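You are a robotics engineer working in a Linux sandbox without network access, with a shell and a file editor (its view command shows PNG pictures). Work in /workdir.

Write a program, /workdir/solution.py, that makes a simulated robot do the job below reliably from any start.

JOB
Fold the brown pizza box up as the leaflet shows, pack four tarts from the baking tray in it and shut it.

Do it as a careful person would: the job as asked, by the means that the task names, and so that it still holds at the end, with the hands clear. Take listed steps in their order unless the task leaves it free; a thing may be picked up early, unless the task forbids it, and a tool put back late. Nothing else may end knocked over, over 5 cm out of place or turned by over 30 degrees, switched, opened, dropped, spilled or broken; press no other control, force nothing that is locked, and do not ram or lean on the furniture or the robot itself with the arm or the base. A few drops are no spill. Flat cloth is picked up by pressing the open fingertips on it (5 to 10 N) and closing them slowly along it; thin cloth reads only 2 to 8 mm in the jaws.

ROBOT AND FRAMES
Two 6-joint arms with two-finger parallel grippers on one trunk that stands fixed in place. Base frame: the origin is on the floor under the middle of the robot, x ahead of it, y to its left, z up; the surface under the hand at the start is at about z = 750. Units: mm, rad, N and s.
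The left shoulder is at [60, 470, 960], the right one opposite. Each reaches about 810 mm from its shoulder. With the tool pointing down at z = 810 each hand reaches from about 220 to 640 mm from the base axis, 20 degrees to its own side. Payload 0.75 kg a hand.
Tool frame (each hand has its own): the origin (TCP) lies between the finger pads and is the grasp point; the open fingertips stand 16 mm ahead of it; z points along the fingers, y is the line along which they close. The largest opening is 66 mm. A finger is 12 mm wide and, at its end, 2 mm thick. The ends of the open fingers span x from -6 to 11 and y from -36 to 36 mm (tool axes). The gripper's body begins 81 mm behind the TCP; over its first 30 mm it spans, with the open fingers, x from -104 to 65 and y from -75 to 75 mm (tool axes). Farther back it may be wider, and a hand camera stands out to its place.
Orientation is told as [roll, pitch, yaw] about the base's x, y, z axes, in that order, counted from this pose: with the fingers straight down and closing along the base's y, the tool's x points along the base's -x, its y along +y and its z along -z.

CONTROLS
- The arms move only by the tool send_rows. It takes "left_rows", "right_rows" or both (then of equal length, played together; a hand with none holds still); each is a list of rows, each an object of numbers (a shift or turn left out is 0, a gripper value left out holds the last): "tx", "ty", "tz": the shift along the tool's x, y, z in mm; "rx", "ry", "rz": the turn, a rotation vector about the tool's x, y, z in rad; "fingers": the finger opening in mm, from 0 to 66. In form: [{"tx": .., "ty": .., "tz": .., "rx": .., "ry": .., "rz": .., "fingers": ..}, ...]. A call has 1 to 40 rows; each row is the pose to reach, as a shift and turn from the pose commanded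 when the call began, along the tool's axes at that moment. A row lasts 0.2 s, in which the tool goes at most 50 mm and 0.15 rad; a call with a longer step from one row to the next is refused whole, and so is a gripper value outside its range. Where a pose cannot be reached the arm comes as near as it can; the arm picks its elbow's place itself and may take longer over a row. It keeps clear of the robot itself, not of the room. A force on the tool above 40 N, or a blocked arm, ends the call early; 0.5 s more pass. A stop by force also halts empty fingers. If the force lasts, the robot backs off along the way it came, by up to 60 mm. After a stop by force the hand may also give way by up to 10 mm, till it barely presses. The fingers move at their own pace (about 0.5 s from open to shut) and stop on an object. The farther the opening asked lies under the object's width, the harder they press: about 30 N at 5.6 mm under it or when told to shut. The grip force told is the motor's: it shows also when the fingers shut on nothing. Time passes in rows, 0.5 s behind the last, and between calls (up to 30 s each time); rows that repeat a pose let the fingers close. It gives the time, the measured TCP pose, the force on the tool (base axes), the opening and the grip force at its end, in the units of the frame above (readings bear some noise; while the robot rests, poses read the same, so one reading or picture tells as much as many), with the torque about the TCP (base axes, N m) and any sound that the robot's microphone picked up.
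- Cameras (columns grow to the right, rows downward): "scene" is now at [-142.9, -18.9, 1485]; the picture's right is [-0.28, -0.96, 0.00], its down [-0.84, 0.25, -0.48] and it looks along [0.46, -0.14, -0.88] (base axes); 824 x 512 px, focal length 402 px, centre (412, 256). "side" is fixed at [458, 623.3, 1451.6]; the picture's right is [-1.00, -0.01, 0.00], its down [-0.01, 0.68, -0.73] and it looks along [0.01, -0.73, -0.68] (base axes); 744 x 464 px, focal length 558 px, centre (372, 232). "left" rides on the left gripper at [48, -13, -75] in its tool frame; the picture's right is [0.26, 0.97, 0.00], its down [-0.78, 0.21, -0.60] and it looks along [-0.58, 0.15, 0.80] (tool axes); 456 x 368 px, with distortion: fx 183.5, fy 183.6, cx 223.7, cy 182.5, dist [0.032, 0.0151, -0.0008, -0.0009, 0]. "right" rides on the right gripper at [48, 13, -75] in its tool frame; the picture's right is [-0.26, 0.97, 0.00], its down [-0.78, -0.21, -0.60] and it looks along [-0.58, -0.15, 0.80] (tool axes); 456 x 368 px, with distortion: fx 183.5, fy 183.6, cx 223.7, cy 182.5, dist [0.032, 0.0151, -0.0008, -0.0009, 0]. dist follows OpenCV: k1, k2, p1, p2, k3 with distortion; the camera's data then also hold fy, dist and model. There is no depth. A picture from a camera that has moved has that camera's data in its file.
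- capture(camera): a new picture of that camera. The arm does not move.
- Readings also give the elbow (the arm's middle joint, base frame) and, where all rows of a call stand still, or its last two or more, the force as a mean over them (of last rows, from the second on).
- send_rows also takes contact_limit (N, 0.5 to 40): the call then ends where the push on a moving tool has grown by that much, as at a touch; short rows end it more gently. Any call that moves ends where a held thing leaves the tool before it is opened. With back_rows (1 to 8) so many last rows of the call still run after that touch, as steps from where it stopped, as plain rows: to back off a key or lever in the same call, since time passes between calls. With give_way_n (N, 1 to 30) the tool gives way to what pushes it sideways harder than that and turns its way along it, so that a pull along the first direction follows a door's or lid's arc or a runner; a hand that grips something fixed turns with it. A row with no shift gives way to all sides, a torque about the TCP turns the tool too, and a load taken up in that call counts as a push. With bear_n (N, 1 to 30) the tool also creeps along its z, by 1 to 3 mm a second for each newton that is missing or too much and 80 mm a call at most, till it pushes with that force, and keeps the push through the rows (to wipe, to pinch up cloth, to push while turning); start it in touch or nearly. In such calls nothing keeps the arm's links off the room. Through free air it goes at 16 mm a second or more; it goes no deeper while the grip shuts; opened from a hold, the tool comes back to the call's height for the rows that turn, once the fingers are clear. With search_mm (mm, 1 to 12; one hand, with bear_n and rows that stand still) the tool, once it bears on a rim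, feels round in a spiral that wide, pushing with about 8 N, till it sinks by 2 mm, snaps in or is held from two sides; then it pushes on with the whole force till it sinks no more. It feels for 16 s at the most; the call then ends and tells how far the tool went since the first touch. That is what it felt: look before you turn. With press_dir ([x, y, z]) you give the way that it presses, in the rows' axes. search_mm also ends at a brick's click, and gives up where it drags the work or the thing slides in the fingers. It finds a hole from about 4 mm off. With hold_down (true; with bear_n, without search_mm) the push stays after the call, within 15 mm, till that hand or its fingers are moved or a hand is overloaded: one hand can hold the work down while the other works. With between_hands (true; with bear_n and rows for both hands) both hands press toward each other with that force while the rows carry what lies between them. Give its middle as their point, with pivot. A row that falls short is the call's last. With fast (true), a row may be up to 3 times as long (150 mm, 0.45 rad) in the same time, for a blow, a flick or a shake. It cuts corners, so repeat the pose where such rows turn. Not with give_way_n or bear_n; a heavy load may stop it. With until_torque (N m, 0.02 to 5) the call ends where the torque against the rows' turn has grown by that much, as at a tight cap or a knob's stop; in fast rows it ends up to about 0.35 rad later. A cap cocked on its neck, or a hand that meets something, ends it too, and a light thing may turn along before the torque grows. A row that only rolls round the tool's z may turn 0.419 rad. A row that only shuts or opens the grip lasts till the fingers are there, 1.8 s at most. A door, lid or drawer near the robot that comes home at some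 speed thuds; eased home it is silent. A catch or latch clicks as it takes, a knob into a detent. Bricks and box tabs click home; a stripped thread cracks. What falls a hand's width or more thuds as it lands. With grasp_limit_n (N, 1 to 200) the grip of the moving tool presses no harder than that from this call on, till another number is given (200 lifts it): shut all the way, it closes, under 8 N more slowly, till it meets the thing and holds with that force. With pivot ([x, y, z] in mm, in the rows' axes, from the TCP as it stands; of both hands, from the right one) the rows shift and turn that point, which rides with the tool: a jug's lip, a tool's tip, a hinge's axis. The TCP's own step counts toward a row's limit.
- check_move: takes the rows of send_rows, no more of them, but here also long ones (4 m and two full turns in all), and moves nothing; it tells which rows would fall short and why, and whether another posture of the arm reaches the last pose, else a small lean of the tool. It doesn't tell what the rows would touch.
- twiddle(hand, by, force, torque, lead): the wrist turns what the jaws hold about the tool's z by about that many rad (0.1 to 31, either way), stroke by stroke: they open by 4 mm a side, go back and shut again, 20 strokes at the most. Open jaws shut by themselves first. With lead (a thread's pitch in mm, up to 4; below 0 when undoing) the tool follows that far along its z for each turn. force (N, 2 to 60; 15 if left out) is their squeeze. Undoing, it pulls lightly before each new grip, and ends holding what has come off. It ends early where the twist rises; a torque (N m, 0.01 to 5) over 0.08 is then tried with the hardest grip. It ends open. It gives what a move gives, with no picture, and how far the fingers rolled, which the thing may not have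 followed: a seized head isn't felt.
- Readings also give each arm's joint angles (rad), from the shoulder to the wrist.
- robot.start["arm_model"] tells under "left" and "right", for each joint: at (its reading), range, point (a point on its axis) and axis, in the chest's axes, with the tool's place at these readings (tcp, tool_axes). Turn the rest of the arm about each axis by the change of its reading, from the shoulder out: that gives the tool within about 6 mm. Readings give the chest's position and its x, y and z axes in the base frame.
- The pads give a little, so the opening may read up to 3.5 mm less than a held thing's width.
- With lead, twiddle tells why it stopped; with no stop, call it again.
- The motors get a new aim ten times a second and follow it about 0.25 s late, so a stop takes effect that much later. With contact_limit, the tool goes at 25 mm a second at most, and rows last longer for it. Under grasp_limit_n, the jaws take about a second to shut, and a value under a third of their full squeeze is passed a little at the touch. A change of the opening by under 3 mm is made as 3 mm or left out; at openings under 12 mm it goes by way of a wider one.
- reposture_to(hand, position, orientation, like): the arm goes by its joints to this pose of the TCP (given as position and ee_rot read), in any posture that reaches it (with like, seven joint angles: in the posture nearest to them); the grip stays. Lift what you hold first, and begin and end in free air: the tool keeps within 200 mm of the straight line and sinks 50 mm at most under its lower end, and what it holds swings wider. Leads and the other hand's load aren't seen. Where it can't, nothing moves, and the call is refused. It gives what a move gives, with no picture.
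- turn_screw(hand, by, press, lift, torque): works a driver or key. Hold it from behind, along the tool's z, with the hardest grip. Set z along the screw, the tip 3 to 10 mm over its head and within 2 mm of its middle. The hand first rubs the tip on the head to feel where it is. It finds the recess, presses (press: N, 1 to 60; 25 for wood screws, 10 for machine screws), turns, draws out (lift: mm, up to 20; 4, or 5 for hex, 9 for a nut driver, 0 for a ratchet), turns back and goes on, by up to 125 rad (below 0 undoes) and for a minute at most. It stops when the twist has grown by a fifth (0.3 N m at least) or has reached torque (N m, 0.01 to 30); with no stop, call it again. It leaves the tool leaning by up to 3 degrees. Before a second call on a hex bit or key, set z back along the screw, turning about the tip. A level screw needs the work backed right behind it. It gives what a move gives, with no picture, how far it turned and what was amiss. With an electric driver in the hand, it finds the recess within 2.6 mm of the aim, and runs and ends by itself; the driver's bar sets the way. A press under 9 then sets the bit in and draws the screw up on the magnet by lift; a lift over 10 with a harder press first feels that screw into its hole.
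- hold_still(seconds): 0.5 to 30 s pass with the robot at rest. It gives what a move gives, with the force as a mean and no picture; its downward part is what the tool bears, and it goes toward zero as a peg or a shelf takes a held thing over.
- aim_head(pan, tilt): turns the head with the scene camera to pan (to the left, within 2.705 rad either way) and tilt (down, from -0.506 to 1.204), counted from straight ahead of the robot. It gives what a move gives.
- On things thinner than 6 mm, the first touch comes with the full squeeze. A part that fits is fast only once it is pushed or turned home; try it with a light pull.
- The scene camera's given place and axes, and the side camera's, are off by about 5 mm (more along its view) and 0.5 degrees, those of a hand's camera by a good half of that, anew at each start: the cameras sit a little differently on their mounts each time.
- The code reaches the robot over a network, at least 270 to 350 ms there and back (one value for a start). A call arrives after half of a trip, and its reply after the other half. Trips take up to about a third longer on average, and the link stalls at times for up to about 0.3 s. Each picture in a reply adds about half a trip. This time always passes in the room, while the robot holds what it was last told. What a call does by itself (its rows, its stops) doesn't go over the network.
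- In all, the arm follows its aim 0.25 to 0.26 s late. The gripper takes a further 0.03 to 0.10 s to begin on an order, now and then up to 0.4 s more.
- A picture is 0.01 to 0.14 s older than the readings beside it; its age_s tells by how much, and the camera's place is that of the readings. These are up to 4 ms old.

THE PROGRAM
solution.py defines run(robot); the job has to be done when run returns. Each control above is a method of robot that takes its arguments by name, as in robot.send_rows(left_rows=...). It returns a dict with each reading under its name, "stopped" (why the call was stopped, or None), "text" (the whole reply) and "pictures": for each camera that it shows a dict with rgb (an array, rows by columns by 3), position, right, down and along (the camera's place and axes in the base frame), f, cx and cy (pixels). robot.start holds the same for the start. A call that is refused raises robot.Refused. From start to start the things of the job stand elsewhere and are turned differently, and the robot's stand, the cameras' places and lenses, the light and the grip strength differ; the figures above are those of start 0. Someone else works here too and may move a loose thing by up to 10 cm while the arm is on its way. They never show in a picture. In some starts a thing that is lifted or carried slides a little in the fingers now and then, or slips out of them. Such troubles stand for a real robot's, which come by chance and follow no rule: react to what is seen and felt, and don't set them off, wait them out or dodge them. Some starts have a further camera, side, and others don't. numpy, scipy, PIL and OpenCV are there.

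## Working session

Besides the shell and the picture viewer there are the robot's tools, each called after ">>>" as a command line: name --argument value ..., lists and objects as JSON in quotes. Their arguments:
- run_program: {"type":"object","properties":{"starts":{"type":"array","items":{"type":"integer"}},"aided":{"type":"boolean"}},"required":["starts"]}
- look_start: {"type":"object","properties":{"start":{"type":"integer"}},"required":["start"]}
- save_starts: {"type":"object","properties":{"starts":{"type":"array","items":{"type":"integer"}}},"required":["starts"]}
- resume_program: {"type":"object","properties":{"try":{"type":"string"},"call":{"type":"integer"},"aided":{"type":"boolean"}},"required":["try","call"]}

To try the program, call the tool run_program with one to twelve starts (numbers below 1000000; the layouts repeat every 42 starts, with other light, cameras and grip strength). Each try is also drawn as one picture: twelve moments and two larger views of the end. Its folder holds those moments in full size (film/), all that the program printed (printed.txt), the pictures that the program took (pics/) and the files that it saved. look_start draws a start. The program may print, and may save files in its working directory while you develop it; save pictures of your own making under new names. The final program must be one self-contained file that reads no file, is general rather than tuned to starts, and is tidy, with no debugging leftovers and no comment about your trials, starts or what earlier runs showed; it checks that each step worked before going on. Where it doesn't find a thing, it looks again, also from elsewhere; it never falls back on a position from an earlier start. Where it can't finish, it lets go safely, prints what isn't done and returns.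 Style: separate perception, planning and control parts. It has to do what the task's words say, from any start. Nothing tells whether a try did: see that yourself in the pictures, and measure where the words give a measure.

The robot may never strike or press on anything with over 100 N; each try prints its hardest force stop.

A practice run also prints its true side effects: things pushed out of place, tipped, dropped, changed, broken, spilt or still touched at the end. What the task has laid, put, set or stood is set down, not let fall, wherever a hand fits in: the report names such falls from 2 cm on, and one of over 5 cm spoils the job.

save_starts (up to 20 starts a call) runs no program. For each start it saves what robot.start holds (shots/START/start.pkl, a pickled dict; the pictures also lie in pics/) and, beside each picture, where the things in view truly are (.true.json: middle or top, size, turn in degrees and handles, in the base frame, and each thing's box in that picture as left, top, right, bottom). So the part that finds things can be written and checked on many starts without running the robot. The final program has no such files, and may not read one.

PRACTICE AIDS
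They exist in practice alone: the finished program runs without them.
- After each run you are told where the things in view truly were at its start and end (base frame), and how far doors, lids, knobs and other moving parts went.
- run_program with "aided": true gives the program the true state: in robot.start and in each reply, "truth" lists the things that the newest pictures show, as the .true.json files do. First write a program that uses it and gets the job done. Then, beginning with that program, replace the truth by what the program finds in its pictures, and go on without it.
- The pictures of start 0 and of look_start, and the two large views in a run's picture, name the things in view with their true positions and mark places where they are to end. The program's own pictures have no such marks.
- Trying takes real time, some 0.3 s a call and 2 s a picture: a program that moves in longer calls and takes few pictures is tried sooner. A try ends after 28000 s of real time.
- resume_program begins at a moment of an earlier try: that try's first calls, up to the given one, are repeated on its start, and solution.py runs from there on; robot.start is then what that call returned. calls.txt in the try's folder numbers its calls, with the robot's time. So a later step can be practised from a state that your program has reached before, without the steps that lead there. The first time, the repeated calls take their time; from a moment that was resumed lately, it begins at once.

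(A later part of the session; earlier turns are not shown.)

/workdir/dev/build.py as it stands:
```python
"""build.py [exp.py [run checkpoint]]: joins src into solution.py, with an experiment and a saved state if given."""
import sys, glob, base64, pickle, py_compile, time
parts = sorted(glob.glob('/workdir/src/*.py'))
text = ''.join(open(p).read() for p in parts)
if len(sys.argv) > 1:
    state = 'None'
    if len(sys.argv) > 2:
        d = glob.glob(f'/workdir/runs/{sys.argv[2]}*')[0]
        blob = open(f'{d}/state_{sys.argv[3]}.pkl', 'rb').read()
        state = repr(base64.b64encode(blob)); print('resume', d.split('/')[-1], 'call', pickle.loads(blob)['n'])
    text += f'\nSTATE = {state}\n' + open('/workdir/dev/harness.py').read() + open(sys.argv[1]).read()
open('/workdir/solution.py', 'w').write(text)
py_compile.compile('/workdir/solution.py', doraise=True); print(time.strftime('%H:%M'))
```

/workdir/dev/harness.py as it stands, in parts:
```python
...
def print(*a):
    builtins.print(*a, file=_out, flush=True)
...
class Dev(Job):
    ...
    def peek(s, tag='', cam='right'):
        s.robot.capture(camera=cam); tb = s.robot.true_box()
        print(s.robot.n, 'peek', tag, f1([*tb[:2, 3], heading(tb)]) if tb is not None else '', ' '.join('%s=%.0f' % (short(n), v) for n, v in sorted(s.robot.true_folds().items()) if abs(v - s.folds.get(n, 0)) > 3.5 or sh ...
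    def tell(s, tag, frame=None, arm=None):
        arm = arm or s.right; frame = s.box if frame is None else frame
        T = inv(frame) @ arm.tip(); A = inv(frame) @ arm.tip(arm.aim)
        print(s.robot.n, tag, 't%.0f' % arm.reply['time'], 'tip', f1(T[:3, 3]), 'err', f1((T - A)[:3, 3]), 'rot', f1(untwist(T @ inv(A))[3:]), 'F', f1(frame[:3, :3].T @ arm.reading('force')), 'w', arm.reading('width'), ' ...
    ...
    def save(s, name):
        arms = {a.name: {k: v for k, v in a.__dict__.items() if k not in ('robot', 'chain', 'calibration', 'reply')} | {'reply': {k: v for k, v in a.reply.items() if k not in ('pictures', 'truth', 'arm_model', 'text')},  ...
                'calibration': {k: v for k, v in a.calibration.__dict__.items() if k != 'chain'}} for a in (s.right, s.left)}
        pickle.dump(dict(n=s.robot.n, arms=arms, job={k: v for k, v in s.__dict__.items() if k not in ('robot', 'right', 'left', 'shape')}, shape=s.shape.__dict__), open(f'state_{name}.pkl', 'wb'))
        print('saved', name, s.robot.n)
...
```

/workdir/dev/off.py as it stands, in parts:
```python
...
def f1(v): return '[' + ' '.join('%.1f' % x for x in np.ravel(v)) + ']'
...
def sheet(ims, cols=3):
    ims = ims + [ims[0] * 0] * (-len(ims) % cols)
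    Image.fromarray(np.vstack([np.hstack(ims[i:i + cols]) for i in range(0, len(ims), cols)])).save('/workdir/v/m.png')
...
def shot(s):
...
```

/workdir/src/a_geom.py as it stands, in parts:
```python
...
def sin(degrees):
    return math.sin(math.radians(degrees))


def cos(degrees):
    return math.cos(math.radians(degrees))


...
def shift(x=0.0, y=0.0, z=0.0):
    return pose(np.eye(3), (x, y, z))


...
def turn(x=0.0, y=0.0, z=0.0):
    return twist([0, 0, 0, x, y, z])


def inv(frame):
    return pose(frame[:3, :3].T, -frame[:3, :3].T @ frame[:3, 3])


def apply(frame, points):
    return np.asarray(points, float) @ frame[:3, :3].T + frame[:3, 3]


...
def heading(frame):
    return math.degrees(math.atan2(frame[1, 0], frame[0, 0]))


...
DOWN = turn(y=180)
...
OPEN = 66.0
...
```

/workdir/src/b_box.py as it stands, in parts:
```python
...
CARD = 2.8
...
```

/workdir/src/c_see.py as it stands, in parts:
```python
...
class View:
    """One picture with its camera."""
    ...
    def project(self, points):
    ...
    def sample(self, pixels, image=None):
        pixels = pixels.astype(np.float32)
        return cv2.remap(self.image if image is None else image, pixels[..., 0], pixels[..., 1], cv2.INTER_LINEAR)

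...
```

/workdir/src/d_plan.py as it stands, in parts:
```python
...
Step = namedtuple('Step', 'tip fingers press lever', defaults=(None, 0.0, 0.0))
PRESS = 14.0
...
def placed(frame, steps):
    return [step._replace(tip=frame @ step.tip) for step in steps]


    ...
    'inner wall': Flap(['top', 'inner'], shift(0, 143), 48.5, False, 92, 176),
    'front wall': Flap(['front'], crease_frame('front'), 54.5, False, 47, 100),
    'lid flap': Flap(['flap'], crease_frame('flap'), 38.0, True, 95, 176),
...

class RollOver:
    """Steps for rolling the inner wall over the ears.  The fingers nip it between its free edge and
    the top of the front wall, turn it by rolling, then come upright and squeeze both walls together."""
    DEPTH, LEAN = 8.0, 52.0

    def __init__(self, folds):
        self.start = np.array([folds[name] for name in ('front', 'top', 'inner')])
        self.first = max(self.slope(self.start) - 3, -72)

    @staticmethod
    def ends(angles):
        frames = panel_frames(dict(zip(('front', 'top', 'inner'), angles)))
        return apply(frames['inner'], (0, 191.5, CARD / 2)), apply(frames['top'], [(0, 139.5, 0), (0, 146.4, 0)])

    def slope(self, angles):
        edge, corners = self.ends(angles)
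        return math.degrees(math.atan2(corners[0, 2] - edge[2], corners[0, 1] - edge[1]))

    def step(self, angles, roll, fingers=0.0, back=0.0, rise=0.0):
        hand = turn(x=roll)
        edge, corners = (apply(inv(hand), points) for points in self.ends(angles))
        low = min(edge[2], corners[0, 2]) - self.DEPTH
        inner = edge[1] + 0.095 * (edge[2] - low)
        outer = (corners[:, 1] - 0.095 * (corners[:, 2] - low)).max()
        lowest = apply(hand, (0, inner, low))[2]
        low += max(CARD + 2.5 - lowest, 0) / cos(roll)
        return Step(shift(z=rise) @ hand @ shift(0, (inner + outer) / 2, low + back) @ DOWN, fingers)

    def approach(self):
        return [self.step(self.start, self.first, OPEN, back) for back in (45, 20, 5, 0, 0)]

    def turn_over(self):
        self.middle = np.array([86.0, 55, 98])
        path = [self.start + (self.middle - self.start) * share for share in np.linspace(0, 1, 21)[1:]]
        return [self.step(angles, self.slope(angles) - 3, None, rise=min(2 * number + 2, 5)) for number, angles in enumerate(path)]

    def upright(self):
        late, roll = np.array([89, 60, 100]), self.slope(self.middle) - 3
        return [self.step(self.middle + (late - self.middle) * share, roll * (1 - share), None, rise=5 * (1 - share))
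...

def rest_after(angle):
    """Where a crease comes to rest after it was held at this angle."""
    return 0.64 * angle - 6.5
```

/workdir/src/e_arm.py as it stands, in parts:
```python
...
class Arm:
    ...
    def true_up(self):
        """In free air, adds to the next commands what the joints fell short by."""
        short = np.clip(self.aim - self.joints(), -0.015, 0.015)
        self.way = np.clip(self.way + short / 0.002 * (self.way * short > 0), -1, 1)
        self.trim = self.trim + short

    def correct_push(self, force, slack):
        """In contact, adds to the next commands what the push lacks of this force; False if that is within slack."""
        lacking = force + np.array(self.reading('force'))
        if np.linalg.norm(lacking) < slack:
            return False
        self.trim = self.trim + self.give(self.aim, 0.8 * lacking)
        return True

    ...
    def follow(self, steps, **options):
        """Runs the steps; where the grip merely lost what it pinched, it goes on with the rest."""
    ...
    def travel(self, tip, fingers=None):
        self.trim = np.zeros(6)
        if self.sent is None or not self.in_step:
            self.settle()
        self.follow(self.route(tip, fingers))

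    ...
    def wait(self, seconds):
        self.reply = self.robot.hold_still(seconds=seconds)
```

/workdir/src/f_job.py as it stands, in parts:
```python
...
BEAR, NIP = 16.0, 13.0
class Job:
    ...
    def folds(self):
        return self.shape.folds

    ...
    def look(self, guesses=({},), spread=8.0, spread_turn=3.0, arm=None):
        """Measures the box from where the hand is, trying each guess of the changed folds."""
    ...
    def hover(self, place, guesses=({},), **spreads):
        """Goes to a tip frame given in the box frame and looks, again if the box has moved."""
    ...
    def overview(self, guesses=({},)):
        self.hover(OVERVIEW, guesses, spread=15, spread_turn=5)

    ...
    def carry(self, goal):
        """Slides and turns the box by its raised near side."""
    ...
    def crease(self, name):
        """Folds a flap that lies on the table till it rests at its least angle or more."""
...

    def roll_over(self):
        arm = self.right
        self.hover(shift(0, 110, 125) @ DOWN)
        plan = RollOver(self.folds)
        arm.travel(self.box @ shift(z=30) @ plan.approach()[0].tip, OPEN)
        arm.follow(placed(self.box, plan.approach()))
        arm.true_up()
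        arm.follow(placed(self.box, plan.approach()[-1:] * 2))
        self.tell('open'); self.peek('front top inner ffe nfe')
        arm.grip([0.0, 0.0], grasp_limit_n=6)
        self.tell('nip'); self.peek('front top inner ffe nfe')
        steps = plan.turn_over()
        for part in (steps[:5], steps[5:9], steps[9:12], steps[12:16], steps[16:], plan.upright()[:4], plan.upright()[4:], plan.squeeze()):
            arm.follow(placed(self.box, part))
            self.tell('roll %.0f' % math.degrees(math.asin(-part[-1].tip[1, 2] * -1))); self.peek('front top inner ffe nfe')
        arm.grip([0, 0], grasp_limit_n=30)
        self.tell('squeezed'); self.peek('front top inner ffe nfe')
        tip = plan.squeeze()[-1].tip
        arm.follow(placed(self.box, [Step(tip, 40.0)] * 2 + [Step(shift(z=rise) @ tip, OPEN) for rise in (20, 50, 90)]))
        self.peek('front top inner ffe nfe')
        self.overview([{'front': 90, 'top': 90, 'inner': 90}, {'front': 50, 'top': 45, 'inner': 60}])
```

```bash
cd /workdir && cat src/c_see.py; cat dev/off.py dev/x1.py dev/o.sh dev/mont.py dev/dry.py
```

```text
# ==========================================================================
# Perception
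# ==========================================================================

class View:
    """One picture with its camera."""

    def __init__(self, picture):
        self.frame = pose(square_up([picture[k] for k in ('right', 'down', 'along')]), picture['position'])
        self.focal = np.array([picture['f'], picture.get('fy', picture['f'])])
        self.centre = np.array([picture['cx'], picture['cy']]) - 0.5
        self.distortion = np.array(picture.get('dist', np.zeros(5)), float)
        self.image = cv2.GaussianBlur(np.asarray(picture['rgb'], np.float32), (0, 0), 0.6)
        self.size = np.array(self.image.shape[1::-1])
        self.blinds = []

    def project(self, points):
        depth = np.maximum(points[..., 2], 1e-3)
        x, y = points[..., 0] / depth, points[..., 1] / depth
        k1, k2, p1, p2, k3 = self.distortion
        r2 = np.minimum(x * x + y * y, 9)
        k = 1 + r2 * (k1 + r2 * (k2 + r2 * k3))
        bent = [x * k + 2 * p1 * x * y + p2 * (r2 + 2 * x * x), y * k + p1 * (r2 + 2 * y * y) + 2 * p2 * x * y]
        return np.clip(np.stack(bent, -1) * self.focal + self.centre, -9999, 9999)

    def mask_fingers(self, mount, width):
        """Notes, for each finger, the planes through the camera that bound what it hides."""
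        back = inv(mount)
        self.blinds = []
        for sign in (1, -1):
            within = apply(back, (2, sign * (width / 2 + 5), 0))
            planes = [np.cross(apply(back, start), back[:3, :3] @ way)
                      for start, way, _, _ in finger_lines(sign, width)]
            self.blinds.append(unit(np.array([plane * np.sign(plane @ within) for plane in planes])))

    def shows(self, points, margin=3):
        pixels = self.project(points)
        shown = (points[..., 2] > 20) & ((pixels > margin) & (pixels < self.size - 1 - margin)).all(-1)
        for planes in self.blinds:
            shown &= (unit(points) @ planes.T).min(-1) < -margin / self.focal[0]
        return shown

    def sample(self, pixels, image=None):
        pixels = pixels.astype(np.float32)
        return cv2.remap(self.image if image is None else image, pixels[..., 0], pixels[..., 1], cv2.INTER_LINEAR)

    def normals(self, points, along, outward):
        """Pixels of edge points, the edges' outward normals there, and their pixels per mm."""
        pixels = self.project(points)
        run = self.project(points + along) - pixels
        normal = unit(run[:, ::-1] * (1, -1))
        normal *= np.sign(np.sum(normal * (self.project(points + outward) - pixels), 1))[:, None]
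        return pixels, normal, np.linalg.norm(run, axis=1)


def warmth(colour):
    return (colour[..., 0] - colour[..., 2]) / (colour[..., 0] + colour[..., 2] + 30)


def brightness(colour):
    return colour.sum(-1)


def card_to_ground(inner, outer):
    """How clearly brown card gives way to a paler, colder ground."""
    likely = ((brightness(outer) > 0.62 * brightness(inner)) & (brightness(inner) > 40)
              & (inner[..., 2] > 0.3 * inner[..., 0]))
    return likely * (warmth(inner) - warmth(outer)) / 0.07


def dark_to_light(inner, outer):
    return (brightness(outer) - brightness(inner)) / (brightness(outer) + brightness(inner) + 30) / 0.25


def find_edges(view, pixels, normals, reach, contrast):
    """Offsets along the normals of the clearest steps in colour, and whether each is clear enough."""
    steps = np.arange(-reach - 3, reach + 3.01, 0.5)
    profile = view.sample(pixels[:, None] + normals[:, None] * steps[None, :, None])
    smooth = cv2.blur(profile, (3, 1))
    inner, outer, steps = smooth[:, 1:-11], smooth[:, 11:-1], steps[6:-6]
    score = contrast(inner, outer) * (1 - 0.4 * (steps / reach) ** 2)
    rows, best = np.arange(len(pixels)), score.argmax(1)
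    inner, outer = inner[rows, best], outer[rows, best]
    window = profile[rows[:, None], best[:, None] + np.arange(1, 12)]
    mix = np.einsum('nkc,nc->nk', window - outer[:, None], inner - outer)
    mix /= np.sum((inner - outer) ** 2, 1)[:, None] + 1e-6
    return steps[best] - 2.75 + 0.5 * np.clip(mix, 0, 1).sum(1), score[rows, best] > 1


def robust_step(jacobian, offsets, found, scale, prior, at):
    """A step that moves edges onto their offsets, the pictures' information, and what is left over."""
    step = np.zeros(len(at))
    for _ in range(6):
        weights = found / (1 + ((offsets - jacobian @ step) / scale) ** 2) ** 2 / (3 * scale ** 2)
        information = jacobian.T @ (jacobian * weights[:, None])
        step = np.linalg.solve(information + prior, jacobian.T @ (weights * offsets) - prior @ at)
    return step, information, offsets - jacobian @ step


def finger_lines(sign, width):
    """The outline of a fingertip in the tool frame: each line's start, way, outward side and clear stretch."""
    return (((8.8, sign * (width / 2 + 1), 16), (0.163, sign * 0.567, -1), (1, 0, 0), range(2, 23, 2)),
            ((-1.3, sign * width / 2, 16), (1, 0, 0), (0, -sign, 0), range(2, 9)),
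            ((-1.3, sign * width / 2, 16), (-0.35, sign * 0.095, -1), (-1, 0, 0), range(2, 23, 2)))


def find_mount(view, stated):
    """Where a hand camera sits on its tool, from the open fingertips in its picture; None if unclear."""
    rows = [(np.add(start, np.multiply(way, s)), way, outward)
            for sign in (1, -1) for start, way, outward, stretch in finger_lines(sign, OPEN) for s in stretch]
    points, along, outward = np.array(rows, float).transpose(1, 0, 2)
    back, offset = inv(stated), np.zeros(3)
    for reach in (14, 8, 4, 3):
        pixels, normals, _ = view.normals(apply(back, points - offset), along @ stated[:3, :3],
                                          outward @ stated[:3, :3])
        offsets, found = find_edges(view, pixels, normals, reach, dark_to_light)
        jacobian = slopes(lambda x: np.sum(view.project(apply(back, points - x)) * normals, 1), offset)
        step, _, left = robust_step(jacobian, offsets, found, max(0.6, reach / 3), np.eye(3) / 25, offset)
        offset += step
    good = (found & (np.abs(left) < 0.8)).reshape(2, -1).mean(1)
    return shift(*offset) @ stated if good.min() > 0.7 else None


def tint(view):
    """Each pixel's warmth over that of the white table, and its brightness as a share of the table's."""
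    blue = view.image[..., 2]
    table = np.median(view.image[blue >= np.percentile(blue, 88)], axis=0)
    return warmth(view.image) - warmth(table), brightness(view.image) / brightness(table)


def card_map(view):
    """1 where the picture shows card, -1 where it shows the table, 0 where it shows something else."""
    warm, light = tint(view)
    card = np.clip((warm - 0.1) / 0.04, -1, 1)
    return (card * np.where(card > 0, (warm < 0.33) & (light > 0.15), light > 0.5)).astype(np.float32)


def box_probes(eye, folds):
    """Points on the card (sign 1) and on the table round it (sign -1), as seen from an eye in the box frame."""
    frames = panel_frames(folds)
    grid = np.mgrid[-170:171:17, -385:230:17].reshape(2, -1).T.astype(float)
    ring = np.array([(cos(a), sin(a), 0) for a in range(0, 360, 45)])
    on_card = np.vstack([apply(frames[name], np.insert(grid[inside(panel.outline, grid)], 2, CARD, 1))
                         for name, panel in PANELS.items()])
    ground = np.insert(grid, 2, 0, 1)

    def covered(points, radius):
        return np.array([np.isfinite(ray_hits(frames, eye, points + radius * r).min(0)) for r in ring])

    on_card = on_card[covered(on_card, 4).all(0) & ~covered(on_card, 40).all(0)]
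    ground = ground[~covered(ground, 4).any(0) & covered(ground, 32).any(0)]
    return np.vstack([on_card, ground]), np.r_[np.ones(len(on_card)), -np.ones(len(ground))]


def search_box(view, camera, guess, folds, reach, reach_turn):
    """The box's frame on the table that best explains where the picture shows card, and how well (up to 1)."""
    card, back = card_map(view), inv(camera)
    best = None
    for gap, gap_turn in ((14, 7), (4, 2)):
        points, signs = box_probes(apply(inv(guess), camera[:3, 3]), folds)
        line = np.arange(-(reach // gap), reach // gap + 1) * gap
        moves = np.array([(x, y, 0) for x in line for y in line], float)
        best = (-np.inf,)
        for angle in np.arange(-(reach_turn // gap_turn), reach_turn // gap_turn + 1) * gap_turn:
            turned = guess @ turn(z=angle)
            seen = apply(back @ turned, points) + (moves @ back[:3, :3].T)[:, None]
            shown = view.shows(seen)
            votes = (view.sample(view.project(seen), card) * shown) @ signs
            scores = votes / (shown.sum(1) + 40) - np.linalg.norm(moves, axis=1) * 2e-4 - abs(angle) * 4e-4
            if scores.max() > best[0]:
                best = scores.max(), shift(*moves[scores.argmax()]) @ turned
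        guess, reach, reach_turn = best[1], 16, 8
    return guess, best[0]


Outline = namedtuple('Outline', 'panels points pixels normals')


def box_outline(view, seen_at, folds):
    """The card's edges that should stand out against the table; seen_at is the box in the camera's frame."""
    frames = panel_frames(folds)
    panels = EDGES[:, 0].astype(int)
    maps = np.array(list(frames.values()))[panels]
    flat = np.c_[EDGES[:, 1:3], np.full(len(panels), CARD / 2)]
    points = np.einsum('nij,nj->ni', maps[:, :3, :3], flat) + maps[:, :3, 3]
    along, face = np.einsum('nij,nj->ni', maps[:, :3, :2], EDGES[:, 3:5]), maps[:, :3, 2]
    eye = inv(seen_at)[:3, 3]
    distance = np.linalg.norm(points - eye, axis=1)
    outward = unit(np.cross(along, points - eye))
    outward *= np.sign(np.sum(outward * np.cross(along, face), 1))[:, None]
    hits = ray_hits(frames, eye, points)
    hits[panels, np.arange(len(panels))] = np.inf
    good = hits.min(0) > 1 - 2.5 / distance
    skin = np.sign(np.sum(outward * face, 1)) * CARD / 2
    flat[:, 2] += skin
    points += face * skin[:, None]
    pixel = distance / view.focal[0]
    for gap in (1.5, 3.5):
        good &= np.isinf(ray_hits(frames, eye, points + outward * (gap * pixel)[:, None]).min(0))
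    points = apply(seen_at, points)
    pixels, normals, scale = view.normals(points, along @ seen_at[:3, :3].T, outward @ seen_at[:3, :3].T)
    good &= view.shows(points, 4) & (scale * pixel > 0.25)
    return Outline(panels[good], flat[good], pixels[good], normals[good])


Fit = namedtuple('Fit', 'seen_at shape information matched missed')


class Shape:
    """The angles of the creases that have been bent, and their covariance."""

    def __init__(self, folds=(), doubt=np.zeros((0, 0))):
        self.folds, self.doubt = dict(folds), doubt

    def guessing(self, guess, spread=10.0):
        folds = {**self.folds, **guess}
        doubt = np.pad(self.doubt, (0, len(folds) - len(self.folds))) + 0.5 * np.eye(len(folds))
        for number, name in enumerate(folds):
            if name in guess:
                doubt[number] = doubt[:, number] = 0
                doubt[number, number] = spread ** 2
        return Shape(folds, doubt)


def fit_box(view, seen_at, pivot, doubt, shape, reaches=(22, 14, 9, 5, 3, 3)):
    """Adjusts the box's place in the camera's frame (as a twist about the pivot, with covariance
    doubt) and its shape, till the outline lies on the picture's edges."""
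    prior = np.linalg.inv(block_diag(doubt, shape.doubt))
    change = np.zeros(len(prior))

    def state(x):
        bent = {name: angle + by for (name, angle), by in zip(shape.folds.items(), x[6:])}
        return pivot @ twist(x) @ inv(pivot) @ seen_at, bent

    def across(x):
        place, bent = state(x)
        maps = (place @ np.array(list(panel_frames(bent).values())))[outline.panels]
        points = np.einsum('nij,nj->ni', maps[:, :3, :3], outline.points) + maps[:, :3, 3]
        return np.sum(view.project(points) * outline.normals, 1)

    for reach in reaches:
        outline = box_outline(view, *state(change))
        if len(outline.panels) < 12:
            return None
        offsets, found = find_edges(view, outline.pixels, outline.normals, reach, card_to_ground)
        step, information, left = robust_step(slopes(across, change), offsets, found,
                                              max(0.8, reach / 4), prior, change)
        change = change + step
    matched = found & (np.abs(left) < 1.5)
    lit = brightness(view.sample(outline.pixels[:, None] + outline.normals[:, None] * [[[-3], [3]]]))
    hidden = lit[:, 1] < 0.65 * np.median(lit[:, 0])
    total = np.linalg.inv(information + prior)
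    place, bent = state(change)
    return Fit(place, Shape(bent, total[6:, 6:]), np.linalg.inv(total[:6, :6]) - prior[:6, :6],
               int(matched.sum()), int((~matched & ~hidden).sum()))


class Calibration:
    """A Kalman filter over an arm's joint offsets (6), its tool offset (6) and the box's place (x, y, z, yaw)."""
    STRAY = np.diag(np.square([0.8, 0.8, 0.8, 0.25, 0.25, 0.25]))

    def __init__(self, chain, mount):
        self.chain, self.mount = chain, mount
        self.state = np.r_[np.zeros(14), TABLE, 0]
        self.doubt = np.diag(np.square([0.5, 1, 1.5, 2.5, 2.5, 3, 10, 10, 6, 2, 2, 2, 0, 0, 1.5, 0]))
        home = chain.frame(chain.zero)
        self.correct(lambda x: (self.tool(chain.zero, x) - home)[:3, 3], np.eye(3) * 5.0 ** 2)

    def tool(self, joints, state=None):
        state = self.state if state is None else state
        return self.chain.frame(joints + np.radians(state[:6])) @ twist(state[6:12])

    def joints(self, tool, near):
        """The joint readings at which the tool truly is at this frame, and what they miss it by."""
        offsets = np.radians(self.state[:6])
        joints, miss = self.chain.solve(tool @ inv(twist(self.state[6:12])), near + offsets)
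        return joints - offsets, miss

    def box(self, state=None):
        state = self.state if state is None else state
        return shift(*state[12:15]) @ turn(z=state[15])

    def expect_box(self, frame, spread, spread_turn):
        loose = [12, 13, 15]
        self.state[loose] = frame[0, 3], frame[1, 3], heading(frame)
        self.doubt[loose] = self.doubt[:, loose] = 0
        self.doubt[loose, loose] = np.square([spread, spread, spread_turn])

    def box_from_tool(self, joints, state=None):
        return inv(self.tool(joints, state)) @ self.box(state)

    def predict(self, joints):
        """The box in the camera's frame, and the covariance of that as a twist about the tool."""
        now = self.box_from_tool(joints)
        jacobian = slopes(lambda x: untwist(self.box_from_tool(joints, x) @ inv(now)), self.state)
        return inv(self.mount) @ now, jacobian @ self.doubt @ jacobian.T + self.STRAY

    def update(self, joints, fit):
        seen = self.mount @ fit.seen_at
        noise = np.linalg.inv(fit.information + 1e-5 * np.eye(6)) + self.STRAY
        self.correct(lambda x: untwist(self.box_from_tool(joints, x) @ inv(seen)), noise)

    def correct(self, error, noise):
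        state = self.state
        for _ in range(3):
            jacobian = slopes(error, state)
            gain = self.doubt @ jacobian.T @ np.linalg.inv(jacobian @ self.doubt @ jacobian.T + noise)
            state = self.state - gain @ (error(state) + jacobian @ (self.state - state))
        self.state = state
        self.doubt = self.doubt - gain @ jacobian @ self.doubt
        self.doubt = (self.doubt + self.doubt.T) / 2
"""Offline tools: the program's parts with the logs of a run."""
import pickle, glob, sys, json
from PIL import Image
for _p in sorted(glob.glob('/workdir/src/*.py')): exec(compile(open(_p).read(), _p, 'exec'))
def f1(v): return '[' + ' '.join('%.1f' % x for x in np.ravel(v)) + ']'
def short(n): return ''.join(w[0] for w in n.split()) if ' ' in n else n
def load(run):
    d = glob.glob(f'/workdir/runs/{run}*')[0]
    log = pickle.load(open(d + '/log.pkl', 'rb')); st = pickle.load(open(d + '/state_end.pkl', 'rb')); chains = {}
    for h, a in st['arms'].items():
        chains[h] = Chain.__new__(Chain); chains[h].__dict__.update(a['chain'])
    return log, chains
def calib(L, chains):
    c = Calibration.__new__(Calibration); c.__dict__.update(pickle.loads(L['cal'])); c.chain = chains[L['arm']]; return c
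def overlay(view, seen_at, folds, k=1.5, tag=''):
    im = cv2.resize(view.image.clip(0, 255).astype(np.uint8), None, fx=k, fy=k, interpolation=cv2.INTER_CUBIC)
    o = box_outline(view, seen_at, folds)
    if len(o.panels):
        off, found = find_edges(view, o.pixels, o.normals, 3, card_to_ground)
        for u, f, d in zip(o.pixels, found, off): cv2.circle(im, tuple(np.int32(np.round(((u + .5) * k - .5) * 4))), 6, (0, 255, 0) if f and abs(d) < 1.5 else (255, 0, 0), -1, cv2.LINE_AA, 2)
    cv2.putText(im, tag, (3, 14), 0, .5, (255, 255, 0)); return im
def sheet(ims, cols=3):
    ims = ims + [ims[0] * 0] * (-len(ims) % cols)
    Image.fromarray(np.vstack([np.hstack(ims[i:i + cols]) for i in range(0, len(ims), cols)])).save('/workdir/v/m.png')
def show(run, ns=None, k=1.3, cols=3):
    log, chains = load(run); ims = []
    for L in log['looks']:
        if ns and L['n'] not in ns: continue
        c = calib(L, chains); nxt = [M for M in log['looks'] if M['n'] > L['n'] and M['arm'] == L['arm']]
        if nxt: c = calib(nxt[0], chains)
        v = View(L['pic']); v.mask_fingers(c.mount, 66)
        ims.append(overlay(v, inv(c.tool(L['joints']) @ c.mount) @ L['after'][0], L['after'][1], k, str(L['n'])))
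    sheet(ims, cols)
def shot(s):
    st = pickle.load(open(f'/workdir/shots/{s}/start.pkl', 'rb')); th = {}
    for f in glob.glob(f'/workdir/shots/{s}/pics/*.true.json'):
        for t in json.load(open(f))['things']:
            if t['name'] == 'tart': th.setdefault('tarts', set()).add(tuple(t['centre']))
            else: th[t['name']] = t
    b = th['brown pizza box']
    return st, th, shift(b['centre'][0], b['centre'][1], 750) @ turn(z=b['yaw'] - 180)
def exp(j):
    R = j.right
    j.find_box(); print('found', f1([*j.box[:2, 3], heading(j.box)]))
    j.survey(); print('mount', f1(R.calibration.mount[:3, 3] - R.stated_mount[:3, 3]))
    print('cal', f1(R.calibration.state), f1(np.sqrt(np.diag(R.calibration.doubt))))
    for _ in range(2):
        away = j.box[:2, 3] - R.chain.shoulder[:2]
        if np.linalg.norm(away) < 480: break
        j.drag(np.array([0, math.sqrt(max(460 ** 2 - away[0] ** 2, 150 ** 2)) - away[1]]) * 1.1)
    j.save('cal')
    j.crease('near side', WALL, 0, 80, 148); j.save('near')
    x = np.clip(j.box[0, 3], 390, 430)
    j.carry(shift(x, -280 - (x - 390), 750)); j.save('moved')
    j.crease('far side', WALL, 1, 80, 148); j.save('sides')
#!/bin/bash
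# o.sh run [from-pattern [lines]]: a run's log, shortened
sed -n "/${2:-.}/,\$p" /workdir/runs/$1*/out.txt | sed -e 's/ tilt \[[^]]*\]//' -e 's/ true \[\([^]]*\)\]/ T[\1]/' -e 's/\.0\b//g' | head -${3:-400}
import sys
from PIL import Image, ImageDraw
# mont.py out cols scale file[:x0,y0,x1,y1][:r] ...
out,cols,sc=sys.argv[1],int(sys.argv[2]),float(sys.argv[3])
ims=[]
for a in sys.argv[4:]:
    p=a.split(':'); im=Image.open(p[0]).convert('RGB')
    for q in p[1:]:
        if q=='r': im=im.rotate(180)
        elif q=='g': im=im.point(lambda v:int(255*(v/255)**0.6))
        else: im=im.crop(tuple(map(int,q.split(','))))
    im=im.resize((int(im.width*sc),int(im.height*sc)),Image.LANCZOS)
    ImageDraw.Draw(im).text((3,3),p[0].split('/')[-1][:-4],fill=(255,255,0))
    ims.append(im)
w=max(i.width for i in ims); h=max(i.height for i in ims)
M=Image.new('RGB',(w*cols,h*((len(ims)+cols-1)//cols)))
for i,im in enumerate(ims): M.paste(im,(w*(i%cols),h*(i//cols)))
M.save(out)
"""Dry run of solution.py against a kinematic stand-in (no pictures) to catch slips of the pen."""
import pickle, sys, numpy as np
g = {'DRY': 1}; exec(open('/workdir/solution.py').read(), g); G = type('G', (), g)
st = pickle.load(open('/workdir/shots/%s/start.pkl' % (sys.argv[1] if len(sys.argv) > 1 else 0), 'rb'))
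import json, glob
truth = [t for f in glob.glob('/workdir/shots/%s/pics/*.true.json' % (sys.argv[1] if len(sys.argv) > 1 else 0)) for t in json.load(open(f))['things']]
class Fake:
    class Refused(Exception): pass
    def __init__(s):
        s.start = dict(st, truth=truth); s.t = 0; s.r = dict(s.start)
        s.K = {h: g['Chain'](st['arm_model'][h], np.array(st['chest position'])) for h in ('left', 'right')}
        s.q = {h: s.K[h].zero.copy() for h in s.K}; s.cmd = {h: s.K[h].tool for h in s.K}; s.w = {h: 66. for h in s.K}
        if g.get('STATE'):
            for h, d in pickle.loads(g['base64'].b64decode(g['STATE']))['arms'].items():
                s.K[h].__dict__.update(d['chain']); s.q[h] = d['aim']; s.cmd[h] = d['sent'] if d['sent'] is not None else s.K[h].tool
    def reply(s):
        r = dict(s.r, stopped=None, text='', time=s.t)
        for h in s.K:
            T = s.cmd[h]; r[h + '_position'] = T[:3, 3]; r[h + '_ee_rot'] = g['Rotation'].from_matrix((T @ g['DOWN'])[:3, :3]).as_euler('xyz')
            r[h + '_joint angles'] = np.insert(s.q[h], 2, 0); r[h + '_width'] = s.w[h]
        return r
    def go(s, h, T):
        s.cmd[h] = T; s.q[h], miss = s.K[h].solve(T, s.q[h]); lo, hi = s.K[h].limits.T
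        if miss > 1 or (s.q[h] < lo).any() or (s.q[h] > hi).any(): print('   !! out of reach', h, np.round(s.q[h], 2), miss)
    def reposture_to(s, hand, position, orientation):
        s.go(hand, g['pose'](g['Rotation'].from_euler('xyz', orientation).as_matrix() @ g['DOWN'][:3, :3], position)); s.t += 1.5; return s.reply()
    def send_rows(s, **k):
        for h in s.K:
            rows = k.get(h + '_rows'); A = s.cmd[h]; L = A
            for row in rows or []:
                T = A @ g['twist']([row['tx'], row['ty'], row['tz'], *np.degrees([row['rx'], row['ry'], row['rz']])])
                d = g['untwist'](g['inv'](L) @ T); assert np.linalg.norm(d[:3]) <= 50 and np.linalg.norm(d[3:]) <= 8.59, d
                assert 0 <= row.get('fingers', 0) <= 66, row
                s.go(h, T); L = T; s.w[h] = row.get('fingers', s.w[h]); s.t += .2
        s.t += .9; return s.reply()
    def capture(s, camera): s.t += .4; return s.reply()
    def hold_still(s, seconds): s.t += seconds; return s.reply()
    def aim_head(s, **k): return s.reply()
def look(s, guesses=({},), *a, **k):
    s.robot.capture(camera='right'); s.shape = s.shape.guessing(list(guesses)[-1]); return g['Fit'](0, 0, 0, 99, 0)
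g['Job'].look = look; g['CHEAT'] = False
_p = g['print']
g['print'] = lambda *a: _p(*a) if len(sys.argv) > 2 or any(k in str(a[0]) for k in ('Traceback', 'FAIL')) else None
g['Arm'].correct_push = lambda *a: False
g['Arm'].load = lambda s: (15.0, 0.0)
import os; os.chdir('/tmp'); f = Fake(); g['run'](f); print('sim time', f.t)
```

View /workdir/start0/pics/000_scene.png

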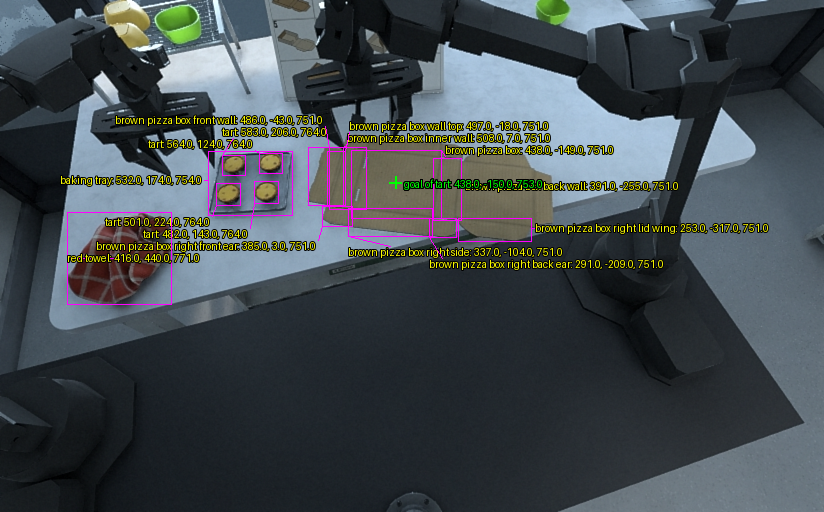

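```bash
cd /workdir && dev/o.sh 026; ls runs/026_start0 runs/026_start0/pics; ls v
```

```text
376 look 156/17 box [406.1 -472 749.6 7.3] T[399 -463 8] 
saved raised 376
378 look 87/0 box [404.3 -470 750.3 7.3] T[399 -463 8] 
381 open t794 tip [0.3 97.8 63] err [0.3 -0.6 -0.1] rot [0.3 -0.2 -0.1] F [1.6 1.8 -2.2] w 66 g 0.1
382 peek front top inner ffe nfe [399 -463 8] ffe=89 front=60 inner=44 nfe=89 top=12
383 nip t798 tip [0.6 97.6 63.2] err [0.6 -0.8 0.1] rot [0.2 -0.7 -0.2] F [1.3 0.4 0.2] w 50.4 g 6.5
384 peek front top inner ffe nfe [401 -477 7] ffe=88 front=52 inner=47 nfe=89 top=12
385 roll -42 t800 tip [-2.2 84.8 57.2] err [-2.2 -1.5 -1.9] rot [-0.4 0.1 -0.6] F [2.6 1.8 -0.6] w 49.5 g 3.9
386 peek front top inner ffe nfe [400 -478 8] ffe=88 front=56 inner=67 nfe=89 top=18
387 roll -18 t803 tip [-2.3 80.6 48.7] err [-2.3 -0.7 -1.2] rot [-0.3 0.2 -0.2] F [2.8 0.5 0.1] w 48 g 4.9
388 peek front top inner ffe nfe [401 -478 8] ffe=88 front=58 inner=83 nfe=89 top=25
   STOP stopped in row 3 (right hand): the held thing left the tool; the commanded pose is now the [2.1, 1.2, 0.1]
390 roll -0 t807 tip [-3.5 81 42.9] err [-3.5 0.6 -0.2] rot [0.1 0 -0.3] F [-0.5 0.4 -2.9] w 15.6 g 0.5
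391 peek front top inner ffe nfe [403 -501 7] ffe=89 front=54 inner=40 nfe=89 top=11
392 roll 23 t809 tip [0.5 84.4 38.9] err [0.5 1.7 3.3] rot [-0.2 -0.3 0.1] F [-3.6 0.8 1.2] w 3 g 7.3
393 peek front top inner ffe nfe [409 -509 8] ffe=89 front=43 inner=51 nfe=89
394 roll 47 t811 tip [1.6 89.7 34.3] err [1.6 2 2.9] rot [-0.2 0 0.1] F [-2.6 1.1 2.9] w 3 g 7
395 peek front top inner ffe nfe [409 -509 8] ffe=89 front=34 inner=75 nfe=89
396 roll 26 t814 tip [1.9 92.3 20.9] err [1.9 3.6 3.8] rot [0.4 -0.3 -0.3] F [2.1 0.1 0.6] w 2.7 g 6.1
397 peek front top inner ffe nfe [409 -514 7] ffe=89 front=18 inner=72 nfe=89
398 roll 0 t816 tip [0.7 81.6 8] err [0.7 1.8 2.7] rot [0.1 -0.5 -0.5] F [-3 -0.1 2.6] w 2.7 g 6.6
399 peek front top inner ffe nfe [408 -527 7] ffe=89 front=5 inner=64 nfe=89
400 roll 0 t818 tip [1.9 84.7 7.7] err [1.9 -1.2 2.4] rot [-0.2 -0.4 -0.5] F [-3.4 -0.6 1.9] w 2.7 g 6.9
401 peek front top inner ffe nfe [409 -524 7] ffe=89 front=4 inner=64 nfe=89
402 squeezed t820 tip [2 85.1 7.7] err [2 -0.8 2.4] rot [-0.2 -0.4 -0.6] F [-1 0.1 2.1] w 1.8 g 30.2
403 peek front top inner ffe nfe [409 -523 7] ffe=89 front=4 inner=64 nfe=89
405 peek front top inner ffe nfe [409 -532 7] ffe=89 front=20 inner=58 nfe=89
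410 look 114/81 box [411.2 -500.6 749.7 6.4] T[409 -532 7] front=55(20) top=48(20) inner=61(58)
412 look 157/10 box [415.6 -541 749.8 6.4] T[409 -532 7] inner=57(?)
414 look 163/17 box [415.1 -540.6 749.9 6.3] T[409 -532 7] 
saved front 414
saved end 414
real 55 s
runs/026_start0:
calls.txt
film
film.png
log.pkl
out.txt
pics
printed.txt
solution.py
state_end.pkl
state_front.pkl
state_raised.pkl

runs/026_start0/pics:
430_right.json
430_right.png
432_right.json
432_right.png
434_right.json
434_right.png
438_right.json
438_right.png
440_right.json
440_right.png
442_right.json
442_right.png
444_right.json
444_right.png
447_right.json
447_right.png
449_right.json
449_right.png
451_right.json
451_right.png
454_right.json
454_right.png
456_right.json
456_right.png
458_right.json
458_right.png
460_right.json
460_right.png
462_right.json
462_right.png
465_right.json
465_right.png
467_right.json
467_right.png
469_right.json
469_right.png
471_right.json
471_right.png
m.png
```

```bash
cd /workdir && cat > dev/t10.py <<'E'
exec(open('/workdir/dev/off.py').read())
for s in range(20):
    try: st, th, B = shot(s)
    except Exception as e: print(s, 'x', e); continue
    tr = th.get('baking tray'); 
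    fw = apply(B, (0, 91.5, 0))
    others = {k: v for k, v in th.items() if 'pizza' not in k and k not in ('tarts', 'baking tray') and 'goal' not in k}
    print(s, 'box', f1([*B[:2, 3], heading(B)]), 'tray', f1([*tr['centre'][:2], tr['yaw']]) if tr else None, 'dL front %.0f' % np.linalg.norm(fw[:2] - (60, 470)), 'dL tray %.0f dR %.0f' % (np.linalg.norm(np.array(tr['centre'][:2]) - (60, 470)), np.linalg.norm(np.array(tr['centre'][:2]) - (60, -470))) if tr else '', ' '.join(k[:7] + f1(v['centre'][:2]) for k, v in others.items() if 'centre' in v and 'towel' in k or 'leaf' in k))
st, th, B = shot(0); print([ (k, v) for k, v in th.items() if 'pizza box ' not in k])
print(st['arm_model']['left'])
E
python3 dev/t10.py
```

```text
0 box [438.0 -149.0 -24.0] tray [532.0 174.0 -13.0] dL front 678 dL tray 557 dR 798 red tow[416.0 440.0]
1 box [333.0 -138.0 -7.0] tray [447.0 225.0 -6.0] dL front 590 dL tray 458 dR 795 
2 box [375.0 -146.0 -16.0] tray [424.0 236.0 10.0] dL front 628 dL tray 433 dR 794 
3 box [511.0 -267.0 -14.0] tray [565.0 100.0 -125.0] dL front 803 dL tray 626 dR 762 red tow[416.0 440.0]
4 box [426.0 -236.0 -22.0] tray [411.0 84.0 136.0] dL front 739 dL tray 522 dR 656 
5 box [415.0 -205.0 -23.0] tray [473.0 84.0 84.0] dL front 708 dL tray 565 dR 691 
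6 box [366.0 -313.0 -12.0] tray [352.0 10.0 92.0] dL front 766 dL tray 545 dR 562 
7 box [450.0 -150.0 -37.0] tray [410.0 133.0 -178.0] dL front 705 dL tray 486 dR 697 
8 box [371.0 -208.0 -10.0] tray [442.0 228.0 158.0] dL front 673 dL tray 452 dR 796 
9 box [323.0 -152.0 9.0] tray [436.0 146.0 16.0] dL front 587 dL tray 496 dR 722 
10 box [418.0 -247.0 18.0] tray [536.0 68.0 99.0] dL front 711 dL tray 623 dR 718 
11 box [421.0 -241.0 -32.0] tray [543.0 151.0 -86.0] dL front 754 dL tray 579 dR 787 
12 box [434.0 -283.0 -5.0] tray [353.0 53.0 -112.0] dL front 764 dL tray 510 dR 599 
13 box [357.0 -168.0 -20.0] tray [431.0 132.0 -109.0] dL front 642 dL tray 502 dR 707 
14 box [409.0 -345.0 28.0] tray [379.0 46.0 38.0] dL front 795 dL tray 531 dR 607 red tow[366.0 340.0]
15 box [439.0 -242.0 -19.0] tray [479.0 66.0 -43.0] dL front 747 dL tray 582 dR 680 
16 box [392.0 -313.0 9.0] tray [420.0 53.0 87.0] dL front 762 dL tray 551 dR 635 
17 box [392.0 -259.0 9.0] tray [431.0 62.0 180.0] dL front 713 dL tray 551 dR 649 
18 box [503.0 -144.0 9.0] tray None dL front 677  red tow[466.0 490.0]
19 box [364.0 -155.0 -15.0] tray [491.0 215.0 -70.0] dL front 629 dL tray 501 dR 809 red tow[366.0 490.0]
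[('brown pizza box', {'name': 'brown pizza box', 'centre': [438.0, -149.0, 751.0], 'size': [173.0, 183.0, 3.0], 'yaw': 156.0, 'tilt': 0, 'foot_top_z': [750.0, 753.0], 'box': [-28, -1, 77, 136]}), ('tarts', {(482.0, 143.0, 764.0), (583.0, 206.0, 764.0), (564.0, 124.0, 764.0), (501.0, 224.0, 764.0)}), ('baking tray', {'name': 'baking tray', 'centre': [532.0, 174.0, 754.0], 'size': [170.0, 170.0, 9.0], 'yaw': -13.0, 'tilt': 0, 'foot_top_z': [750.0, 759.0], 'box': [149, 113, 251, 205]}), ('red towel', {'name': 'red towel', 'centre': [416.0, 440.0, 771.0], 'corners': [[492.0, 436.0, 771.0], [369.0, 550.0, 751.0], [298.0, 442.0, 770.0], [454.0, 357.0, 751.0]], 'top_z': 813.0, 'own_corners': [[446.0, 491.0, 751.0], [460.0, 377.0, 751.0], [414.0, 402.0, 787.0], [389.0, 546.0, 751.0]], 'lies_open': 0.27, 'box': [293, 66, 432, 182]})]
{'at': [0.72012, 0.17488, 0.0, 1.50535, -0.00105, 1.47637, 0.71576], 'range': [[-3.05433, 3.05433], [-1.81514, 1.22173], [0.0, 0.0], [0.03491, 3.10669], [-3.05433, 3.05433], [-1.8326, 2.19911], [-3.05433, 3.05433]], 'point': [[60.0, 470.0, -48.0], [60.0, 470.0, 0.0], [60.0, 470.0, 0.0], [143.3, 396.9, 285.1], [292.8, 265.8, 263.2], [367.5, 200.2, 252.2], [366.4, 201.4, 147.5]], 'axis': [[0.0, 0.0, -1.0], [0.6594, 0.7518, 0.0], [0.0, 0.0, 0.0], [0.6594, 0.7518, 0.0], [-0.7472, 0.6555, 0.1094], [0.6595, 0.7517, 0.001], [0.0108, -0.0108, 0.9999]], 'slides': [False, False, False, False, False, False, False], 'tcp': [365.4, 202.4, 52.5], 'tool_axes': [[-0.9999, 0.0036, 0.0101], [0.0037, 0.9999, 0.0107], [-0.01, 0.0108, -0.9999]]}
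```

```bash
cd /workdir && cat > dev/t11.py <<'E'
exec(open('/workdir/dev/off.py').read())
ims = []
for s in (0,1,2,3,4,5,6,7,8,9,10,11):
    st, th, B = shot(s)
    v = View(st['pictures']['scene'])
    xs = np.arange(900, 100, -3.3); ys = np.arange(600, -800, -3.3)
    P = np.stack(np.broadcast_arrays(xs[:, None], ys[None], 750.), -1)
    im = v.sample(v.project(apply(inv(v.frame), P))).clip(0, 255).astype(np.uint8).copy()
    def px(x, y): return int((600 - y) / 3.3), int((900 - x) / 3.3)
    for y, c in ((470, (255, 0, 0)), (-470, (0, 0, 255))):
        for r in (570, 690): cv2.circle(im, px(60, y), int(r / 3.3), c, 1)
    cv2.putText(im, str(s), (3, 14), 0, .5, (255, 255, 0)); ims.append(im)
sheet(ims, 3)
E
python3 dev/t11.py
```

```text
(no output)
```

View /workdir/v/m.png

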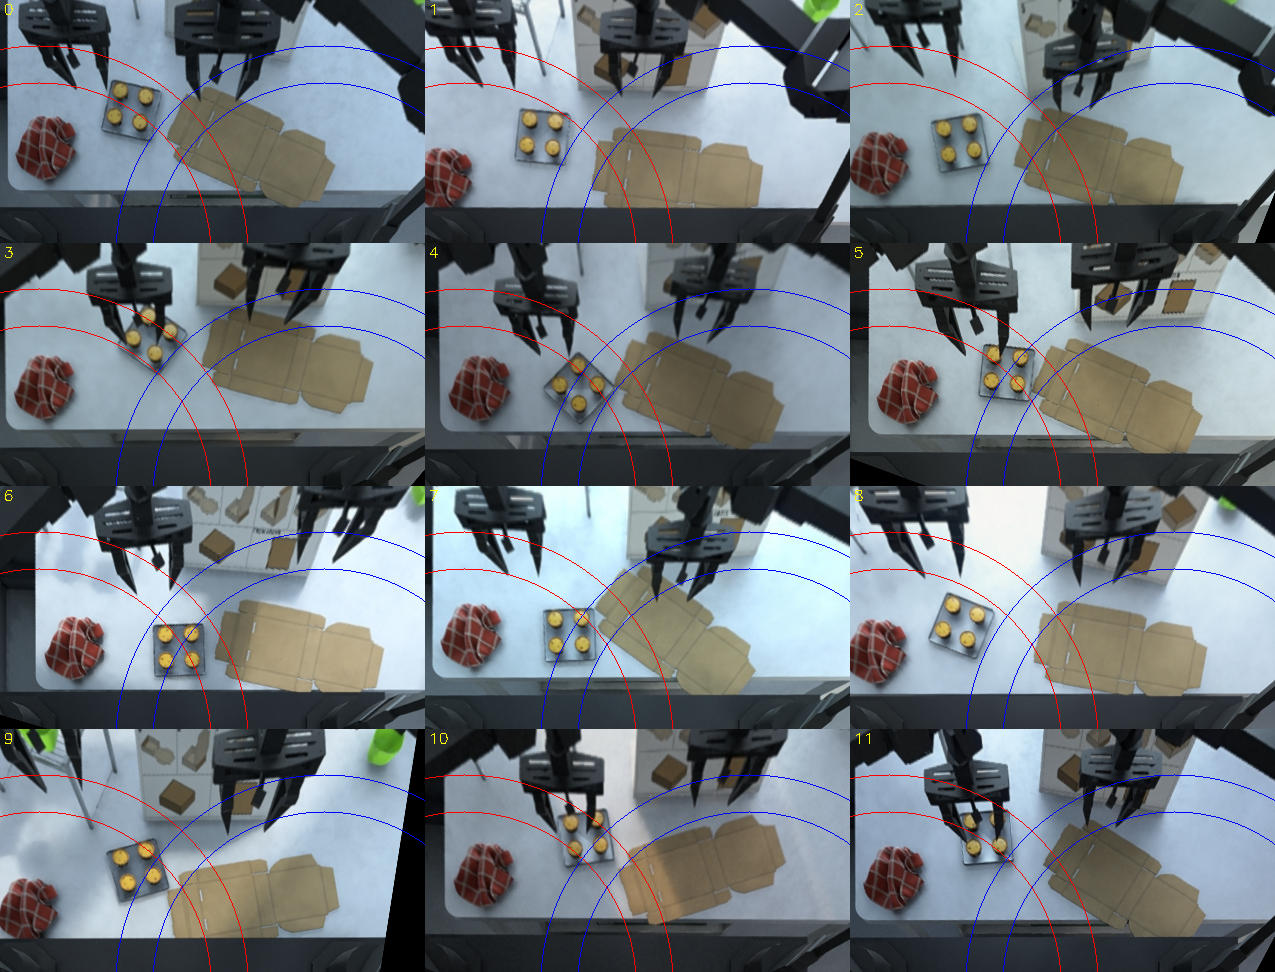

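```bash
cd /workdir && python3 - <<'E'
import re
p='src/d_plan.py'; s=open(p).read()
a=s.index('class RollOver:'); b=s.index('def rest_after')
s=s[:a]+'''class RollOver:
    """Steps for rolling the inner wall over the ears while the box is held down.  The hand leans outward:
    its lower fingertip pushes the front wall upright, then the upper one presses the inner wall round."""
    HEIGHT, UPRIGHT, SANDWICH = 22.0, 87.0, 9.7

    def __init__(self, angle, side_lean=0.0):
        self.angle, self.side_lean = angle, side_lean

    def step(self, angle, width, lean, back=0.0, gap=0.0):
        face = 91.5 + ((self.HEIGHT - CARD / 2) * cos(angle) + CARD / 2) / sin(angle)
        hand = shift(0, face + gap, self.HEIGHT) @ turn(x=-lean) @ shift(0, -width / 2, back)
        return Step(hand @ turn(y=-self.side_lean) @ DOWN, width)

    def approach(self):
        return [self.step(self.angle, OPEN, 45, back, gap=8) for back in (75, 40, 15, 0, 0)]

    def raise_wall(self):
        return [self.step(angle, OPEN, 45) for angle in np.linspace(self.angle, self.UPRIGHT, 7)]

    def turn_over(self):
        return [self.step(self.UPRIGHT, width, np.interp(width, (12, 40), (25, 45))) for width in np.arange(62, 9, -4)]

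    def squeeze(self):
        return [self.step(90, self.SANDWICH / cos(25), 25)._replace(fingers=0.0)] * 3

    def release(self):
        return [self.step(90, width, 25, back, gap)
                for width, back, gap in ((20, 0, 4), (30, 0, 9), (36, 25, 10), (50, 60, 15), (OPEN, 90, 20))]


'''+s[b:]
s=s.replace("54.5, False, 47, 100)","54.5, False, 47, 95)")
open(p,'w').write(s)
p='src/f_job.py'; s=open(p).read()
a=s.index('    def roll_over(self):')
s=s[:a]+'''    def hold_down(self):
        """Pins the box's floor to the table with the right hand's shut fingertips."""
        def spot(rise):
            return self.box @ shift(0, -45, CARD + rise) @ turn(x=15) @ turn(z=90) @ DOWN

        arm = self.right
        arm.travel(spot(80), 0.0)
        arm.follow([Step(spot(rise)) for rise in (40, 18, 9, 7)])
        arm.true_up()
        arm.follow([Step(spot(rise)) for rise in (4, 1)] + [Step(spot(0), None, press) for press in (5, 10, PRESS)])
        for _ in range(4):
            if not arm.correct_push(np.array([0, 0, -BEAR]), 4):
                break
            arm.follow([Step(spot(0), None, PRESS)])
        return [Step(spot(rise)) for rise in (2, 10, 40, 80)]

    def roll_over(self):
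        arm, names = self.left, 'front top inner ffe nfe ns fs'
        spread = 15
        for place in (shift(0, 150, 140) @ turn(x=-20) @ turn(z=-90), shift(-70, 90, 130) @ turn(x=-25),
                      shift(-30, 110, 110) @ turn(x=-35) @ turn(z=-50)):
            arm.travel(self.box @ place @ DOWN, OPEN)
            self.look(spread=spread, arm=arm)
            spread = 0
        plan = RollOver(self.folds['front'])
        arm.travel(self.box @ plan.approach()[0].tip, OPEN)
        self.look(spread=0, arm=arm)
        self.hover(shift(0, -45, 100) @ turn(z=90) @ DOWN)
        let_go = self.hold_down()
        self.tell('held'); self.save('held')
        self.look(arm=arm)
        plan = RollOver(self.folds['front'])
        arm.follow(placed(self.box, plan.approach()))
        arm.true_up()
        self.tell('open', arm=arm); self.peek(names)
        arm.follow(placed(self.box, plan.raise_wall()))
        self.tell('raised', arm=arm); self.peek(names)
        steps = plan.turn_over()
        for part in (steps[:5], steps[5:8], steps[8:11], steps[11:], plan.squeeze()):
            arm.follow(placed(self.box, part))
            self.tell('turn', arm=arm); self.peek(names)
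        arm.wait(3)
        arm.follow(placed(self.box, plan.release()))
        self.peek(names)
        self.right.follow(let_go)
        self.overview([{'front': 90, 'top': 90, 'inner': 90}, {'front': 50, 'top': 45, 'inner': 60}])
'''
open(p,'w').write(s)
E
cat > dev/x2.py <<'E'
def exp(j):
    j.crease('front wall'); j.save('raised')
    j.carry(shift(408, -170, 750)); j.save('station')
    j.roll_over(); j.save('front')
E
python3 dev/build.py dev/x2.py 024 inner && python3 dev/dry.py 0
```

```text
resume 024_start0 call 309
19:51
FAILURE a pose is out of the left arm's reach
FAILURE a pose is out of the left arm's reach
sim time 60.50000000000011
```

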